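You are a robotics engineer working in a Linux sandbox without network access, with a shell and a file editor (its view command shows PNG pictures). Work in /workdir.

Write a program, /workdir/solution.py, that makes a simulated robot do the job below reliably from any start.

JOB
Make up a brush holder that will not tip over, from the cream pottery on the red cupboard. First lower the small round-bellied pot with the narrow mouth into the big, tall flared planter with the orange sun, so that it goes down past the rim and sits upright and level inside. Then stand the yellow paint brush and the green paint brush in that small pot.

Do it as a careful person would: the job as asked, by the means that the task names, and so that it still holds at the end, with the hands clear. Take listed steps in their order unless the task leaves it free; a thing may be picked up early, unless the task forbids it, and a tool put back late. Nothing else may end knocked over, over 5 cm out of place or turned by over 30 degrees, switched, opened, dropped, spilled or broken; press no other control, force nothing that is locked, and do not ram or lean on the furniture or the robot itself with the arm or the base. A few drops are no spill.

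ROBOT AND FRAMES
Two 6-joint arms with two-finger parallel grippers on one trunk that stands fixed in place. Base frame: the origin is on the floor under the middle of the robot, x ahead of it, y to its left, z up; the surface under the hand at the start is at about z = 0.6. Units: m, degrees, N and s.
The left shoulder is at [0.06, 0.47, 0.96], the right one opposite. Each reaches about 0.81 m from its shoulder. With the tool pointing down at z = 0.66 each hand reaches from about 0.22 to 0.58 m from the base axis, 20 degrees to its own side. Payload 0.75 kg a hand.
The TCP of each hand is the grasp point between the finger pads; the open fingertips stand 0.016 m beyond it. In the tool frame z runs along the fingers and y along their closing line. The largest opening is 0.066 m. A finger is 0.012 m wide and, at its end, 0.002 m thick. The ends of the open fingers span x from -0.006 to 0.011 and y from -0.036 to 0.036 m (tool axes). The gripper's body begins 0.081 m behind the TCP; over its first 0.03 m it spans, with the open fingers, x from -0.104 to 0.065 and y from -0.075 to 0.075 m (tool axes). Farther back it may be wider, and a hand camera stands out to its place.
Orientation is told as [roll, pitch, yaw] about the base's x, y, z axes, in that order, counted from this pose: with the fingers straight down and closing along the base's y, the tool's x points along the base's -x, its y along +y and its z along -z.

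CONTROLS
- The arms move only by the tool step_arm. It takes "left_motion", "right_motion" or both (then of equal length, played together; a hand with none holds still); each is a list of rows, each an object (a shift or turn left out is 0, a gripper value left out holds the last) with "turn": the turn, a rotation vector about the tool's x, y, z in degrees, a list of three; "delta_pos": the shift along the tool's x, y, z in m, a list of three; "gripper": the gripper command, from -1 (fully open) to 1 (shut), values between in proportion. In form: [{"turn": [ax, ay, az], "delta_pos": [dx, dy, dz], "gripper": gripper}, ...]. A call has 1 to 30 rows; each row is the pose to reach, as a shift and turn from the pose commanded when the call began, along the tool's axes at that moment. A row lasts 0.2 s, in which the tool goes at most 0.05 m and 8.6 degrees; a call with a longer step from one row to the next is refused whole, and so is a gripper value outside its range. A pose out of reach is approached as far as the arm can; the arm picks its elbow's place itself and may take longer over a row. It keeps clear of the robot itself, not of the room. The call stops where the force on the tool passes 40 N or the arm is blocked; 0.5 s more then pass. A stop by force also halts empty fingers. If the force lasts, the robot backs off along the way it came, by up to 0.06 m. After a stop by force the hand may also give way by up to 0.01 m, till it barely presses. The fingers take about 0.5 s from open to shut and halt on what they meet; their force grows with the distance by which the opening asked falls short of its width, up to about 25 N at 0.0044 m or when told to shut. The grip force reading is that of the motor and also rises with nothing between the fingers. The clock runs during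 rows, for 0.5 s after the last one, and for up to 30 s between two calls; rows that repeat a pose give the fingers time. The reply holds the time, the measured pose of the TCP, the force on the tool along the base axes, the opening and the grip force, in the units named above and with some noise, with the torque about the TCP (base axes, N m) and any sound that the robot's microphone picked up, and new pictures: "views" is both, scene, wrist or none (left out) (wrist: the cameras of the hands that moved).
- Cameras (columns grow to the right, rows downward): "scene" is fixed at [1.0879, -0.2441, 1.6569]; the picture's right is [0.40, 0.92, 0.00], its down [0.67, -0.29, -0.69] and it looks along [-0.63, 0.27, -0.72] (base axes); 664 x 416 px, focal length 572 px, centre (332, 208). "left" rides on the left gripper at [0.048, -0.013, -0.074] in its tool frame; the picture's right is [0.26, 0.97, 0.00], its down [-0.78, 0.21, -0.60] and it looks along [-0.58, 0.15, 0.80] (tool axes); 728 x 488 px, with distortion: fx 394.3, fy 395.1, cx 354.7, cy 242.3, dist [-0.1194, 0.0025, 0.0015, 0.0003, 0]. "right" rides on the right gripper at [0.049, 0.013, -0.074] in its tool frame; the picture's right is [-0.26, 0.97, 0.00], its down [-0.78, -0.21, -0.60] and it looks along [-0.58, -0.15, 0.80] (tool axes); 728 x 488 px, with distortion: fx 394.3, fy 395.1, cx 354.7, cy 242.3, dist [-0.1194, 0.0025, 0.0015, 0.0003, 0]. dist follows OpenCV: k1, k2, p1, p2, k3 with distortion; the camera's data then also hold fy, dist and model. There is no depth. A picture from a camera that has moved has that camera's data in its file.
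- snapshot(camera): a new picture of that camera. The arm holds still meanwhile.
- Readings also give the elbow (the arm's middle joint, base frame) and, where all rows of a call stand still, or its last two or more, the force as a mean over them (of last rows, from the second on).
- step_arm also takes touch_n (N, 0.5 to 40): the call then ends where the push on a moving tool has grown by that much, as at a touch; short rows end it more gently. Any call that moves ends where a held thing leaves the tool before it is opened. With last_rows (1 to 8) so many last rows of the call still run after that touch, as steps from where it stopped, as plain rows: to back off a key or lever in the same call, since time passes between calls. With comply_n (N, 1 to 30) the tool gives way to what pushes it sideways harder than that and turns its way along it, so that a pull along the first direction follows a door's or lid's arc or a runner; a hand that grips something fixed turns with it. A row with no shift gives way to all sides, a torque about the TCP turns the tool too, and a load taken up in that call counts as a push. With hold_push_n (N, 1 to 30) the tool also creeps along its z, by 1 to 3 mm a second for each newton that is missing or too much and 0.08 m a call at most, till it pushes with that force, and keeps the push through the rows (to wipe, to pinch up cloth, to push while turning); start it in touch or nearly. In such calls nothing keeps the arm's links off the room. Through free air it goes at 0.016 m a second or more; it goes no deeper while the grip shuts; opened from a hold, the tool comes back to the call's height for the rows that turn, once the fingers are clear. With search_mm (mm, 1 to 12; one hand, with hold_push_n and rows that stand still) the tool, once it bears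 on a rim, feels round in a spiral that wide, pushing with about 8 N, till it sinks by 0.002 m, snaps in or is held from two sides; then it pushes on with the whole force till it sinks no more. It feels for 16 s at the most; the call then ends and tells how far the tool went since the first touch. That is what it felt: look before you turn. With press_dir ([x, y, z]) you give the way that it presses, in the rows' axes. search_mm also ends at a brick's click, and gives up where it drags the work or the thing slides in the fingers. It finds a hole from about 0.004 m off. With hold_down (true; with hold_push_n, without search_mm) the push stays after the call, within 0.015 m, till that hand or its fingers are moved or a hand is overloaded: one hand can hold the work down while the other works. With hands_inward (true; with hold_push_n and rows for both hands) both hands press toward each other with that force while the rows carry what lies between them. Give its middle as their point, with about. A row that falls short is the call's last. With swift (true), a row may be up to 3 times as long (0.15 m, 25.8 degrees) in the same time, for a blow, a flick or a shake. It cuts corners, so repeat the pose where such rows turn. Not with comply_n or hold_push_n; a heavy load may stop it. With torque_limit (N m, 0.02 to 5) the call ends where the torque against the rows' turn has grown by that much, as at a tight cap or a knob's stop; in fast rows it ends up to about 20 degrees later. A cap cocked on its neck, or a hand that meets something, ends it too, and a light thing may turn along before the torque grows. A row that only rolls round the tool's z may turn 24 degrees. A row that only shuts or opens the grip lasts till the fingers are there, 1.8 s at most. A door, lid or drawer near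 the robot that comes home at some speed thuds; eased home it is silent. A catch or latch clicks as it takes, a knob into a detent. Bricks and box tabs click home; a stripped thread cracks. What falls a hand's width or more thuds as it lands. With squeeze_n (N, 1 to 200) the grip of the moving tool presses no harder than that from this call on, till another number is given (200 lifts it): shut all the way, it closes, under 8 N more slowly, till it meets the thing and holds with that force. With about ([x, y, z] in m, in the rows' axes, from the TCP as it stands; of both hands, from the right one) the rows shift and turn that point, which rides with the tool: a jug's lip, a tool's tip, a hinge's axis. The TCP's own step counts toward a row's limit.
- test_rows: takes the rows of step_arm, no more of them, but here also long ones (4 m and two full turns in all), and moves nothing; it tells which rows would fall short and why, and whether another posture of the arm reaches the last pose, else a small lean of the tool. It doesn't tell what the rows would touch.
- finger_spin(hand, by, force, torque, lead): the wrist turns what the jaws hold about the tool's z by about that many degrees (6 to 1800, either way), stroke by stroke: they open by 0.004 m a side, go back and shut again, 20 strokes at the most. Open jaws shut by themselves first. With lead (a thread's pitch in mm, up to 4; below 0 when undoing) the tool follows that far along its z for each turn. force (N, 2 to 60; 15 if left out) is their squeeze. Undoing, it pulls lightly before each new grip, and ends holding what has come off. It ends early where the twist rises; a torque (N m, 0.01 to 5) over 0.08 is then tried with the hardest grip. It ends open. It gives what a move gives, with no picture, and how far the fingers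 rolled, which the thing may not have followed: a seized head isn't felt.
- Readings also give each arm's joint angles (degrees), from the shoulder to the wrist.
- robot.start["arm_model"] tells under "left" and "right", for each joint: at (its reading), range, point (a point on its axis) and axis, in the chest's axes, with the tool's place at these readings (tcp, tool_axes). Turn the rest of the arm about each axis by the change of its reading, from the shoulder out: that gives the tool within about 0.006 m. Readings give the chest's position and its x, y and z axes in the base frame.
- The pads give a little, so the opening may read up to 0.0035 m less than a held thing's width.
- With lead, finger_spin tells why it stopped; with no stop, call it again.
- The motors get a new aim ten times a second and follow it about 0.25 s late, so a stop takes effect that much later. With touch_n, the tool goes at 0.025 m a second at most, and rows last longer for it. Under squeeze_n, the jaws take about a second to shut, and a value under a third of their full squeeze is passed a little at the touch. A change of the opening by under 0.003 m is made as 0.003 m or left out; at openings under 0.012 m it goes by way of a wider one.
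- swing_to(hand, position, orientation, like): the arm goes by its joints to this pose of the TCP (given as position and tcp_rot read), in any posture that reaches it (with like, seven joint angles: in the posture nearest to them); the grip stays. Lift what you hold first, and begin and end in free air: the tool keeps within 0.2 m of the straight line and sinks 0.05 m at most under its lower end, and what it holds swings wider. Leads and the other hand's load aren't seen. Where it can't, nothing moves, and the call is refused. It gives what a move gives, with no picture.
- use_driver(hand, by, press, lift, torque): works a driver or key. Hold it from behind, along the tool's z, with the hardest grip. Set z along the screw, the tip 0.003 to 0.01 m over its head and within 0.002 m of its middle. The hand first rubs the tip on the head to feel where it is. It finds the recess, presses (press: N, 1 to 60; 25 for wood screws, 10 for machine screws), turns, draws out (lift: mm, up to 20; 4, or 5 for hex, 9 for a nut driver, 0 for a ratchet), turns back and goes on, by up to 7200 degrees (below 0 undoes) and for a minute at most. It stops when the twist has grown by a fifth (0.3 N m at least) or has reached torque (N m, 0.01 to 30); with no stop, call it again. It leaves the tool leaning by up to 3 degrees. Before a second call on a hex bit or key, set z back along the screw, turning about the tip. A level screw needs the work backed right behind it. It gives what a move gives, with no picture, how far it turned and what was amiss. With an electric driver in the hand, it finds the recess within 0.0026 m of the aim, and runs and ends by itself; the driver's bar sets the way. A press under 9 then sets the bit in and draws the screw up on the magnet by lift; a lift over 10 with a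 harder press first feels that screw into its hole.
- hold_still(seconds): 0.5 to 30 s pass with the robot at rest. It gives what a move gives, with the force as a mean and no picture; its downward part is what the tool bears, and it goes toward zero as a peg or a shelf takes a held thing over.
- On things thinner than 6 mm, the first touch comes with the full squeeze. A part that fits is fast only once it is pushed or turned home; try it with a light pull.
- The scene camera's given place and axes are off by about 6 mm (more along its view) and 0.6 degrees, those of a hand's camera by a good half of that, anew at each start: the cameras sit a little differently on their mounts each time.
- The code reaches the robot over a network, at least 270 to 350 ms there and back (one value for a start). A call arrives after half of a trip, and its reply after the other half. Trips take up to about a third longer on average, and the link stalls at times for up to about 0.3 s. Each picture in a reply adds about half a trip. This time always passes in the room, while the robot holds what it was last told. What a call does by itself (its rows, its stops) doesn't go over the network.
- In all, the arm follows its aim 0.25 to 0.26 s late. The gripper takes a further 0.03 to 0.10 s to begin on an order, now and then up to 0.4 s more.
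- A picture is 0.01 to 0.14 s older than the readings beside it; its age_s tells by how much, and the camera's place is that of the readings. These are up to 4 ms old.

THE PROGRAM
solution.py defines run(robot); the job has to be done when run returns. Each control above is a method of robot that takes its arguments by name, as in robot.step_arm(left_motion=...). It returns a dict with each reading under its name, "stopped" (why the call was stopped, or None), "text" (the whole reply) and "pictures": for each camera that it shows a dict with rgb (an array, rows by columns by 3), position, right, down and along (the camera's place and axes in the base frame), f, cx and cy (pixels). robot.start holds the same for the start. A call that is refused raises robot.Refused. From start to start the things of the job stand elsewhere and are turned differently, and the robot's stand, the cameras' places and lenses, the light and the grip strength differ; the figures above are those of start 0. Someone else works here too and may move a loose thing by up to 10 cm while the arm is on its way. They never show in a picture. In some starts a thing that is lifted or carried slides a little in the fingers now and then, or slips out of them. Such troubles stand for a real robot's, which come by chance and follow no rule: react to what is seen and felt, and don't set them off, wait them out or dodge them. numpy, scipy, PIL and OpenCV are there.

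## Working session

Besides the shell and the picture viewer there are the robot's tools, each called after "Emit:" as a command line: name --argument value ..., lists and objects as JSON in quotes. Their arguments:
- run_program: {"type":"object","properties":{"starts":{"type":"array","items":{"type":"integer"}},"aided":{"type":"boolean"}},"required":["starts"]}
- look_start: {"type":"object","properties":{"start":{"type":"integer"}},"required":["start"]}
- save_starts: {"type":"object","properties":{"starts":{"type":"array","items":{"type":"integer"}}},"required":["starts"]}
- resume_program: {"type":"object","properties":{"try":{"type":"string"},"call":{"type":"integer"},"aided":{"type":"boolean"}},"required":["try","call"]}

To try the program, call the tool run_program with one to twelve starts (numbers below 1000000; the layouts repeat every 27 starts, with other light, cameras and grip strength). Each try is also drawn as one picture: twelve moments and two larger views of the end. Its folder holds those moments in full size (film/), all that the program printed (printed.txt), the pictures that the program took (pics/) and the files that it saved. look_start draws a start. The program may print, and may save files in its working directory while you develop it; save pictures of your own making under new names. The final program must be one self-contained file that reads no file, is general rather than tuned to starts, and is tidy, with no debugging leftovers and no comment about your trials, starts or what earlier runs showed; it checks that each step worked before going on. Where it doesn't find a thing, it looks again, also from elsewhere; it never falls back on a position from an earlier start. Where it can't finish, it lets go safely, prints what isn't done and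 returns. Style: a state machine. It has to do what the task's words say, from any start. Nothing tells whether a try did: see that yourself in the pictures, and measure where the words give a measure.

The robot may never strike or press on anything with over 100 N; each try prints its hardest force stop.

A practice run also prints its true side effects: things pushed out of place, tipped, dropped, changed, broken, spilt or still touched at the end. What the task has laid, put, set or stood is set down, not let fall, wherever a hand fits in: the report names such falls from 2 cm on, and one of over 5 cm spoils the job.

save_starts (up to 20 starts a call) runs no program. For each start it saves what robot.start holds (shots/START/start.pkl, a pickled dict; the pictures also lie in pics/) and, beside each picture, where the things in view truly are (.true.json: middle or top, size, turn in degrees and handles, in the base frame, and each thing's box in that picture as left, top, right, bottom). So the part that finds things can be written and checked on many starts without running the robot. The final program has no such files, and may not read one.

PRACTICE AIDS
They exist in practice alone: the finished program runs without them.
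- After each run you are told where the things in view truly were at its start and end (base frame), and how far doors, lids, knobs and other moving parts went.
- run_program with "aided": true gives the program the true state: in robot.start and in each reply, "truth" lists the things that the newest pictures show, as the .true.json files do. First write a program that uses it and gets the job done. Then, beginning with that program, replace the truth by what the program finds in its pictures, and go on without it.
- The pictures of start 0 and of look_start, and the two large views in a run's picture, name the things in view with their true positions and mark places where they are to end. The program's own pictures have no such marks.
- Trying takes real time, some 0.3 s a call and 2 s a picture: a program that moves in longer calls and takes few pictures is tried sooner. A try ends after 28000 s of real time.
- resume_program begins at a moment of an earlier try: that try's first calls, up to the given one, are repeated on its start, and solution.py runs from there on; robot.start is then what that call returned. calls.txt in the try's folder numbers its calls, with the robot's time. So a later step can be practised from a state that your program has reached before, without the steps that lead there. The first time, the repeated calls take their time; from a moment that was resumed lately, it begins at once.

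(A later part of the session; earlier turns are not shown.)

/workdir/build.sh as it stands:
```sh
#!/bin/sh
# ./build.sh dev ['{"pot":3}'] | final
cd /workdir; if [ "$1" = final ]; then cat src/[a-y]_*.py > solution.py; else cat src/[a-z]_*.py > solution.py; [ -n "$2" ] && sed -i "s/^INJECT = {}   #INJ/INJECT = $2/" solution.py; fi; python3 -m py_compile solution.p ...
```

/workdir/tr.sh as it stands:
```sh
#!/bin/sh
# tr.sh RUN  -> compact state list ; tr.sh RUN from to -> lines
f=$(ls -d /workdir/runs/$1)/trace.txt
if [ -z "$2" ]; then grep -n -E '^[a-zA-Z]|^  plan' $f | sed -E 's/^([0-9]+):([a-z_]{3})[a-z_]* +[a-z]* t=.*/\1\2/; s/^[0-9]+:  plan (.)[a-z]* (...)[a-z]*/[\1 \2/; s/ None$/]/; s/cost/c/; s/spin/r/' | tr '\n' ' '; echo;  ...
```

```bash
cd /workdir && cat > t_moves.py <<'E'
import glob,re,sys,numpy as np
for d in sorted(sum([glob.glob('runs/'+p+'*') for p in sys.argv[1:]],[])):
    try:T=open(d+'/trace.txt').read().split('\n')
    except: continue
    last={};st='';ev=[];dirty=set()
    for l in T:
        if re.match(r'[a-z_]+ ',l): st=l.split(' t=')[0]
        if st.startswith('slide'):last.pop('pla',None)
        if re.match(r'  v\d+',l):
            for n,f,p in re.findall(r'(pot|pla|yel|gre)([*@]?)\[([-\d,]+)\]',l):
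                p=np.array(eval(p))[:2]
                if f: last.pop(n,None);continue
                if n in last and np.hypot(*(p-last[n]))>22 and not st.startswith(('survey','release')): ev.append(f'{n}{np.hypot(*(p-last[n])):.0f}@{st}')
                last[n]=p
    if ev:print(d[5:],len(ev),ev[:4])
E
python3 t_moves.py 009 010 011 016; ls runs | cut -c1-3 | uniq | tr '\n' ' '
```

```text
009_start9 1 ['gre75@recover green']
010_start12 2 ['gre72@grasp green', 'gre27@approach green']
010_start4 1 ['pot87@approach pot']
010_start6 1 ['pot87@approach pot']
010_start7 2 ['pot69@approach pot', 'pot28@recover pot']
011_start13 1 ['pot63@approach pot']
011_start17 1 ['pot57@approach pot']
011_start18 1 ['gre74@grasp green']
011_start20 1 ['pot70@approach pot']
011_start22 1 ['pot65@approach pot']
011_start24 1 ['gre38@approach green']
011_start25 1 ['gre27@lift pot']
016_start41 1 ['pot92@approach pot']
016_start42 15 ['yel52@search pot', 'yel57@search pot', 'yel57@search pot', 'yel49@search pot']
016_start45 1 ['yel55@approach yellow']
016_start46 1 ['pot92@approach pot']
016_start50 1 ['yel68@recover yellow']
003 004 005 006 007 008 009 010 011 012 013 014 015 016 023 
```

```bash
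cd /workdir; ./build.sh dev '{"yellow":1,"green":1,"z":.70,"late":6}'
```

```text
2482 solution.py
```

Emit:
run_program --starts '[48,54,55,56]' --aided true

```text
start 48: the program ran to its end; ended at 339 s after 147 calls; force stops 0; side effects: none; picture: runs/024_start48/film.png
truly, at the start (base frame, m): sun pinch pot middle [0.378, -0.307, 0.641], turned -98.0 degrees; sun planter top [0.484, -0.116, 0.607], turned 152.0 degrees; paint brush middle [0.241, -0.406, 0.604], turned 86.0 degrees; sun cup top [0.378, -0.307, 0.607], turned -98.0 degrees; paint brush middle [0.518, -0.371, 0.604], turned -78.0 degrees; sun bowl middle [0.379, -0.456, 0.636], turned -110.0 degrees; key bunch middle [0.295, -0.014, 0.61], turned -70.0 degrees; rota sheet middle [0.283, -0.013, 0.601], its own corners [[0.249, 0.115, 0.601], [0.152, -0.012, 0.6], [0.318, -0.14, 0.605], [0.415, -0.013, 0.6]], 100% lying open; sun planter middle [0.484, -0.116, 0.657], turned 152.0 degrees; envelope pack middle [0.628, -0.128, 1.024], turned -90.0 degrees; doodled cup middle [0.32, -0.61, 0.635], turned -98.0 degrees; striped mug middle [0.66, 0.04, 1.051], turned -90.0 degrees; candle holder middle [0.665, -0.425, 1.039], turned -90.0 degrees; saucer middle [0.665, -0.309, 1.03], turned -98.0 degrees; cream bud vase middle [0.665, -0.309, 1.078], turned -98.0 degrees; card pack middle [0.662, -0.543, 1.059], turned -90.0 degrees
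truly, at the end (base frame, m): sun pinch pot middle [0.487, -0.116, 0.648], turned 60.0 degrees; sun planter top [0.484, -0.116, 0.607], turned 152.0 degrees; paint brush middle [0.488, -0.145, 0.689], turned -88.0 degrees; sun cup top [0.487, -0.116, 0.614], turned 60.0 degrees; paint brush middle [0.48, -0.145, 0.692], turned -87.0 degrees; cream bud vase middle [0.665, -0.309, 1.078], turned -98.0 degrees; saucer middle [0.665, -0.309, 1.03], turned -98.0 degrees; candle middle [0.665, -0.425, 1.135], turned -90.0 degrees; candle holder middle [0.665, -0.425, 1.039], turned -90.0 degrees; glazed vase middle [0.66, 0.2, 1.086], turned 43.0 degrees; envelope pack middle [0.628, -0.128, 1.024], turned -90.0 degrees; card pack middle [0.662, -0.543, 1.059], turned -90.0 degrees
Setback: the yellow brush is not between the fingers
Setback: injected drop of yellow
Setback: injected drop of green
Done: the pot sits in the planter and both brushes stand in it

start 54: the program ran to its end; ended at 542 s after 193 calls; force stops 0; side effects: sun planter tipped; sun cup tipped; sun planter was pushed out of place; picture: runs/024_start54/film.png
truly, at the start (base frame, m): sun pinch pot middle [0.449, 0.085, 0.641], turned -53.0 degrees; sun planter top [0.351, 0.182, 0.607], turned -136.0 degrees; paint brush middle [0.277, -0.013, 0.604], turned -36.0 degrees; paint brush middle [0.54, 0.215, 0.604], turned -57.0 degrees; envelope pack middle [0.499, 0.389, 1.024], turned -45.0 degrees; voucher stand middle [0.554, 0.451, 1.105], turned -45.0 degrees; striped mug middle [0.403, 0.53, 1.051], turned -45.0 degrees; saucer middle [0.654, 0.287, 1.03], turned -53.0 degrees; cream bud vase middle [0.654, 0.287, 1.078], turned -53.0 degrees; sun planter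 middle [0.351, 0.182, 0.657], turned -136.0 degrees; candle holder middle [0.736, 0.205, 1.039], turned -45.0 degrees; sun bowl middle [0.555, -0.019, 0.636], turned -65.0 degrees; candle middle [0.736, 0.205, 1.135], turned -45.0 degrees; key bunch middle [0.183, 0.234, 0.61], turned -25.0 degrees; rota sheet middle [0.174, 0.227, 0.601], its own corners [[0.06, 0.292, 0.601], [0.08, 0.134, 0.6], [0.289, 0.161, 0.605], [0.267, 0.32, 0.6]], 100% lying open
truly, at the end (base frame, m): sun pinch pot middle [0.455, 0.095, 0.647], turned -140.0 degrees; paint brush middle [0.428, 0.015, 0.625], turned -116.0 degrees; paint brush middle [0.43, -0.034, 0.606], turned -90.0 degrees; envelope pack middle [0.499, 0.389, 1.024], turned -45.0 degrees; cream bud vase middle [0.654, 0.287, 1.078], turned -53.0 degrees; saucer middle [0.654, 0.287, 1.03], turned -53.0 degrees
truly, parts that move: red cupboard right door turns from 0 (shut) to 110 (open) degrees: 0 at the start, 0 to 0 on the way, 0 at the end
Setback: injected drop of yellow
Setback: injected drop of green
Setback: the pot is no longer where it was
What is needed for the pot was not found
What is needed for the pot was not found
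Not done: the small pot does not sit level in the planter; the yellow brush does not stand in the pot; the green brush does not stand in the pot

start 55: the program ran to its end; ended at 327 s after 148 calls; force stops 0; side effects: none; picture: runs/024_start55/film.png
truly, at the start (base frame, m): sun pinch pot middle [0.395, 0.147, 0.641], turned -165.0 degrees; sun planter top [0.348, 0.327, 0.607], turned -126.0 degrees; paint brush middle [0.285, 0.026, 0.604], turned -24.0 degrees; paint brush middle [0.484, 0.205, 0.604], turned 131.0 degrees; envelope pack middle [0.464, 0.424, 1.024], turned -45.0 degrees; striped mug middle [0.368, 0.566, 1.051], turned -45.0 degrees; voucher stand middle [0.519, 0.487, 1.105], turned -45.0 degrees; saucer middle [0.618, 0.322, 1.03], turned -53.0 degrees; cream bud vase middle [0.618, 0.322, 1.078], turned -53.0 degrees; sun bowl middle [0.52, 0.017, 0.636], turned -65.0 degrees; sun planter middle [0.348, 0.327, 0.657], turned -126.0 degrees; candle holder middle [0.7, 0.241, 1.039], turned -45.0 degrees; candle middle [0.7, 0.241, 1.135], turned -45.0 degrees; key bunch middle [0.147, 0.269, 0.61], turned -25.0 degrees; rota sheet middle [0.139, 0.262, 0.601], its own corners [[0.024, 0.328, 0.601], [0.045, 0.169, 0.6], [0.253, 0.197, 0.605], [0.232, 0.355, 0.6]], 100% lying open; doodled cup middle [0.587, -0.134, 0.635], turned -53.0 degrees
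truly, at the end (base frame, m): sun pinch pot middle [0.349, 0.326, 0.648], turned -101.0 degrees; sun planter top [0.348, 0.327, 0.607], turned -126.0 degrees; paint brush middle [0.382, 0.33, 0.7], turned 15.0 degrees; sun cup top [0.349, 0.326, 0.614], turned -101.0 degrees; paint brush middle [0.334, 0.302, 0.689], turned -120.0 degrees; envelope pack middle [0.464, 0.424, 1.024], turned -45.0 degrees; striped mug middle [0.368, 0.566, 1.051], turned -45.0 degrees; voucher stand middle [0.519, 0.487, 1.105], turned -45.0 degrees; cream bud vase middle [0.618, 0.322, 1.078], turned -53.0 degrees; saucer middle [0.618, 0.322, 1.03], turned -53.0 degrees; sun planter middle [0.348, 0.327, 0.656], turned -126.0 degrees
truly, parts that move: red cupboard right door turns from 0 (shut) to 110 (open) degrees: 0 at the start, 0 to 0 on the way, 0 at the end
Setback: injected drop of yellow
Setback: injected drop of green
Done: the pot sits in the planter and both brushes stand in it

start 56: the program ran to its end; ended at 256 s after 111 calls; force stops 0; side effects: none; picture: runs/024_start56/film.png
truly, at the start (base frame, m): sun pinch pot middle [0.413, 0.121, 0.641], turned -53.0 degrees; sun planter top [0.33, 0.241, 0.607], turned -53.0 degrees; paint brush middle [0.378, -0.08, 0.604], turned 164.0 degrees; paint brush middle [0.508, 0.267, 0.604], turned -72.0 degrees; envelope pack middle [0.464, 0.424, 1.024], turned -45.0 degrees; voucher stand middle [0.519, 0.487, 1.105], turned -45.0 degrees; striped mug middle [0.368, 0.565, 1.051], turned -45.0 degrees; saucer middle [0.618, 0.322, 1.03], turned -53.0 degrees; cream bud vase middle [0.618, 0.322, 1.078], turned -53.0 degrees; sun planter middle [0.33, 0.241, 0.657], turned -53.0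 degrees; candle holder middle [0.7, 0.24, 1.039], turned -45.0 degrees; glazed vase middle [0.255, 0.679, 1.086], turned 88.0 degrees; sun bowl middle [0.52, 0.017, 0.636], turned -65.0 degrees; candle middle [0.7, 0.24, 1.135], turned -45.0 degrees; doodled cup middle [0.587, -0.134, 0.635], turned -53.0 degrees; key bunch middle [0.148, 0.269, 0.61], turned -25.0 degrees
truly, at the end (base frame, m): sun pinch pot middle [0.332, 0.237, 0.648], turned 18.0 degrees; sun planter top [0.33, 0.241, 0.607], turned -53.0 degrees; paint brush middle [0.361, 0.233, 0.69], turned 3.0 degrees; sun cup top [0.332, 0.237, 0.614], turned 18.0 degrees; paint brush middle [0.31, 0.257, 0.69], turned 149.0 degrees; envelope pack middle [0.464, 0.424, 1.024], turned -45.0 degrees; striped mug middle [0.368, 0.565, 1.051], turned -45.0 degrees; voucher stand middle [0.519, 0.487, 1.105], turned -45.0 degrees; glazed vase middle [0.255, 0.679, 1.086], turned 88.0 degrees; cream bud vase middle [0.618, 0.322, 1.078], turned -53.0 degrees; saucer middle [0.618, 0.322, 1.03], turned -53.0 degrees
truly, parts that move: red cupboard right door turns from 0 (shut) to 110 (open) degrees: 0 at the start, 0 to 0 on the way, 0 at the end
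Setback: injected drop of yellow
Setback: injected drop of green
Done: the pot sits in the planter and both brushes stand in it
```

```bash
cd /workdir && for s in 48 54 55 56; do echo "== $s"; ./tr.sh 024_start$s | cut -c1-1100; done; grep -n "INJECTED" runs/024_start54/trace.txt
```

```text
== 48
1sur 10dec 15dec [r pot g0 r120 c2.9] 17app 22gra 26lif 31car 37low 47rel 50ins 59dec [r yel s140 p15 r10 c1.1] 61app 67gra 73:SETBACK the yellow brush is not between the fingers 74rec 79dec 80ins 89dec [r yel s140 p15 r10 c0.7] 91app 96gra 103lif 108car 111:SETBACK injected drop of yellow 112rec 116dec 117ins 126dec [r yel s105 p-15f r10 c3.6 [ 330.  -172.1  604. ] 128app 133gra 140lif 145car 151low 156rel 161dec [r yel s140 p15 r0 c0.1] 163app 168gra 173lif 178car 184low 193rel 195ins 206dec [r gre s140 p15 r0 c0.6] 208app 213gra 218lif 223car 226:SETBACK injected drop of green 227rec 231dec 232ins 243dec [r gre s140 p5 r10 c3.0] 245app 250gra 256lif 261car 268low 277rel 279ins 292dec 293fin 
== 54
1sur 10dec 15dec [l pot g0 r0 c2.9] 17app 22gra 26lif 31car 37low 47rel 50ins 59dec 65dec [r yel s141 p25 r0 c0.8] 67app 72gra 77lif 82car 85:SETBACK injected drop of yellow 86rec 90dec 91ins 101dec [r yel s141 p25 r0 c0.6] 103app 109gra 114lif 119car 125low 134rel 136ins 148dec [l gre s105 p-15f r0 c5.2 [280.   77.9 604. ] 150app 155gra 160lif 165car 166car 169:SETBACK injected drop of green 170rec 174dec 175ins 187dec [l gre s30 p-15f r0 c7.3 [330.   27.9 604. ] 189app 194dec [l gre s80 p-15f r0 c5.8 [280.   77.9 604. ] 196app 201gra 206lif 211car 216low 221rel 226dec [r gre s141 p25 r0 c1.3] 228app 234gra 239lif 244car 249low 254:SETBACK the pot is no longer where it was 255rec 256lif 261car 266low 271rel 276dec 277sea 330dec 331sea 384dec 385fin 
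== 55
1sur 10dec 15dec [l pot g0 r20 c2.9] 17app 23gra 29lif 34car 40low 49rel 52ins 61dec [l yel s140 p5 r-10 c2.0] 63app 68dec [l yel s140 p-5 r0 c2.5] 70app 76gra 81lif 86car 89:SETBACK injected drop of yellow 90rec 94dec 95ins 104dec [l yel s140 p5 r0 c0.9] 106app 111dec [l yel s140 p15 r0 c1.0] 113app 118gra 123lif 128car 134low 143rel 145ins 156dec [l gre s105 p5 r0 c3.2 [452.9 145.  604. ] 158app 163gra 168lif 173car 179low 184rel 189dec [l gre s140 p15 r0 c0.8] 191app 196gra 201lif 206car 209:SETBACK injected drop of green 210rec 214dec 215ins 226dec [l gre s54 p-25f r0 c4.6 [297.1 105.  604. ] 228app 233gra 238lif 243car 248low 254rel 259dec [l gre s140 p15 r0 c0.8] 261app 267gra 272lif 277car 282low 291rel 293ins 306dec 307fin 
== 56
1sur 10dec 15dec [l pot g0 r0 c2.9] 17app 22gra 26lif 31car 36low 45rel 48ins 57dec [l yel s140 p15 r19 c3.6] 59app 64gra 70lif 75car 78:SETBACK injected drop of yellow 79rec 83dec 84ins 93dec [l yel s140 p5 r0 c2.1] 95app 101gra 107lif 112car 117low 126rel 128ins 139dec [l gre s140 p5 r10 c3.1] 141app 146gra 153lif 158car 161:SETBACK injected drop of green 162rec 166dec 167ins 178dec [l gre s141 p25 r-10 c2.3] 180app 186gra 192lif 197car 202low 211rel 213ins 226dec 227fin 
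83:  INJECTED yellow 7 of 38 [267.9 105.6 731.1] t98
167:  INJECTED green 8 of 26 [507.2  39.8 733.8] t74
```

View /workdir/runs/024_start54/film.png

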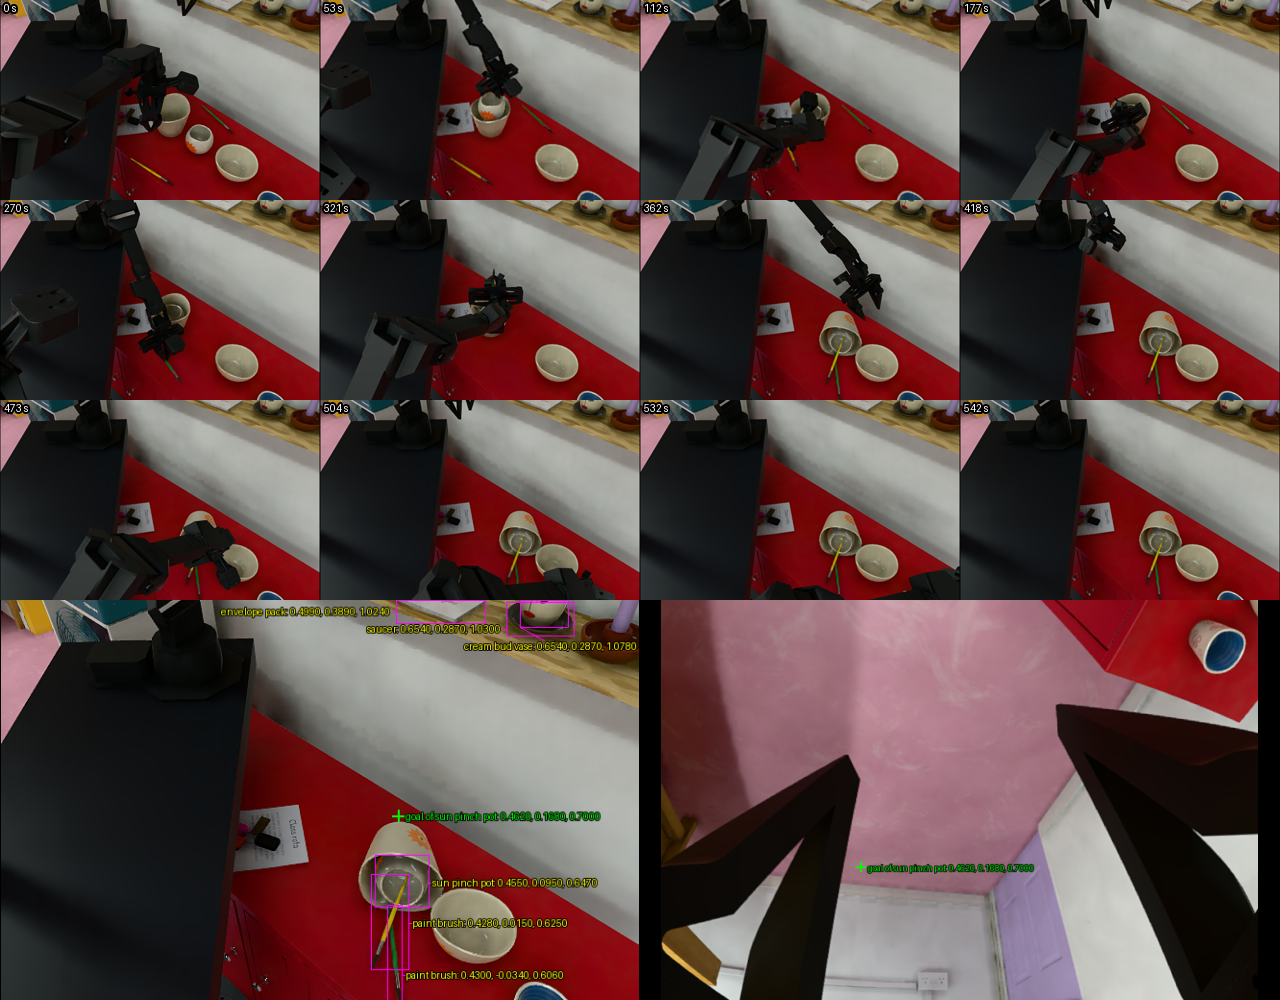

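```bash
cd /workdir; ls; wc -l src/*; ./tr.sh 024_start54 240 275 220
```

```text
__pycache__
all.py
build.sh
e1.py
e2.py
e3.py
e4.py
ed.py
fitfinger.py
fitshape.py
laytop.py
lib.py
logm.py
m0.png
m1.png
m2.png
ml.png
mont.py
mr.png
o0.txt
o1.txt
old
pics
runs
shape.pkl
shots
solution.py
src
start0
summ.py
syn0.txt
syn1.txt
t.png
t1.py
t2.png
t2.py
t3.py
t_astray.py
t_back.py
t_beam.py
t_goal.py
t_log.py
t_moves.py
t_path.py
t_plan.py
t_scene.py
t_show.py
t_stand.py
t_syn.py
t_tip.py
t_tip2.py
t_tipdata.py
t_tipplan.py
tip.pkl
topview.py
tr.sh
vm.py
   156 src/a_kin.py
    88 src/b_view.py
   269 src/c_things.py
   313 src/d_world.py
   348 src/e_find.py
   192 src/f_space.py
   353 src/g_plan.py
   125 src/h_arm.py
   516 src/i_job.py
   122 src/z_dev.py
  2482 total
 c116 r err [-2.4 -2.7 -8. ] 0.7deg q [45 59 -10 40 41 -104] F [10.6 11.9 -13.8] w7.3 
 v75 s pot@[345,181,606]t2 pla[347,182,600] yel@[324,169,689]t33y-136 gre*[326,-7,636]t89y-60 pot40/48 pla40/54 yel12/13 gre5/18
 v76 r pot@[345,181,606]t2 pla[347,182,600] yel@[324,169,689]t33y-136 gre*[325,-6,637]t89y-60 pla1/109 gre18/18
 TRUE br[328,169,692]t112y-137 br[329,-6,639]t90y-60 pla[351,182,656]t0y-136 pot[354,182,648]t0y-24
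carry green t=301 w 18.2 7.3
 c119 r legs4 err [3.5 0.5 1.4] 0.4deg q [55 49 -12 119 39 46] F [-6.2 -12.4 6.5] w7.3 
 v77 s pot@[345,181,606]t2 pla[347,182,600] yel@[324,169,689]t33y-136 gre*[347,164,828]t12y-90 pot0/48 pla20/54 yel0/13 gre6/18
 v78 r pot@[345,182,606]t2 pla[347,182,600] yel@[324,169,689]t33y-136 gre*[348,164,828]t11y-92 pot21/48 pla24/140 yel14/18 gre18/18
 TRUE br[328,169,692]t112y-137 br[352,164,834]t91y-94 pla[351,182,656]t0y-136 pot[354,182,648]t0y-24
lower green t=314 w 18.2 7.3
 c121 r err [1.6 -0.9 -0.4] 0.3deg q [54 54 -13 122 41 41] F [-10.8 -14.8 7.9] w7.3 
 v79 s pot? pla? yel? gre*[350,161,792]t12y-91 gre6/18
 v80 r pot? pla? yel? gre*[350,161,791]t11y-91 gre18/18
 TRUE br[328,169,692]t112y-137 br[356,161,799]t91y-93 pla[351,182,656]t0y-136 pot[354,182,648]t0y-24
SETBACK the pot is no longer where it was
recover green t=317 w 18.2 7.3
lift green t=317 w 18.2 7.3
 c123 r err [0.6 -1.8 -3.4] 0.6deg q [54 49 -12 118 40 47] F [11.9 17.2 -10.9] w7.3 
 v81 s pot? pla? yel? gre*[349,160,827]t11y-87 gre6/18
 v82 r pot? pla? yel? gre*[349,159,827]t10y-88 gre18/18
 TRUE br[328,169,692]t112y-137 br[355,158,836]t90y-89 pla[351,182,656]t0y-136 pot[354,182,648]t0y-24
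carry green t=321 w 18.2 7.3
 c126 r legs2 err [3.9 2.2 4.2] 0.8deg q [39 58 -8 43 30 -85] F [2.2 2.5 4.4] w7.3 
 v83 s pot? pla? yel? gre*[429,-23,639]t91y-91 gre0/18
 v84 r pot? pla? yel? gre*[428,-24,636]t90y-90 gre7/18
 TRUE br[432,-35,637]t90y-91 br[458,19,641]t69y-121 pla[478,112,659]t78y157 pot[479,98,649]t67y-153
lower green t=332 w 18.2 7.3
 c128 r err [1. 0.2 -0. ] 0.3deg q [39 62 -10 45 29 -88] F [-10.8 -9. 11.5] w7.3 
 c129 r err [0.1 0.8 1.4] 0.4deg q [39 64 -11 47 28 -91] F [-9.7 -9.5 13. ] w7.3 
 v85 r pot? pla? yel[479,295,604]t90y-105 gre*[426,-22,601]t89y-91 yel16/18 gre18/18
 TRUE br[428,15,625]t88y-116 br[430,-34,609]t90y-90 pla[454,113,658]t80y164 pot[455,95,647]t70y-140
release green t=338 w 18.2 7.3
 c132 r err [-0.8 1. 1.5] 0.6deg q [39 55 -6 42 31 -86] F [12.7 11. -14.4] w18.2 
 v86 s pot? pla? yel? gre[426,-22,604]t90y-91 gre0/18
 v87 r pot? pla? yel[473,190,604]t90y71 gre[426,-20,604]t90y-91 yel17/18 gre12/18
 TRUE br[428,15,625]t88y-116 br[430,-34,606]t90y-90 pla[454,113,658]t80y164 pot[455,95,647]t70y-140
```

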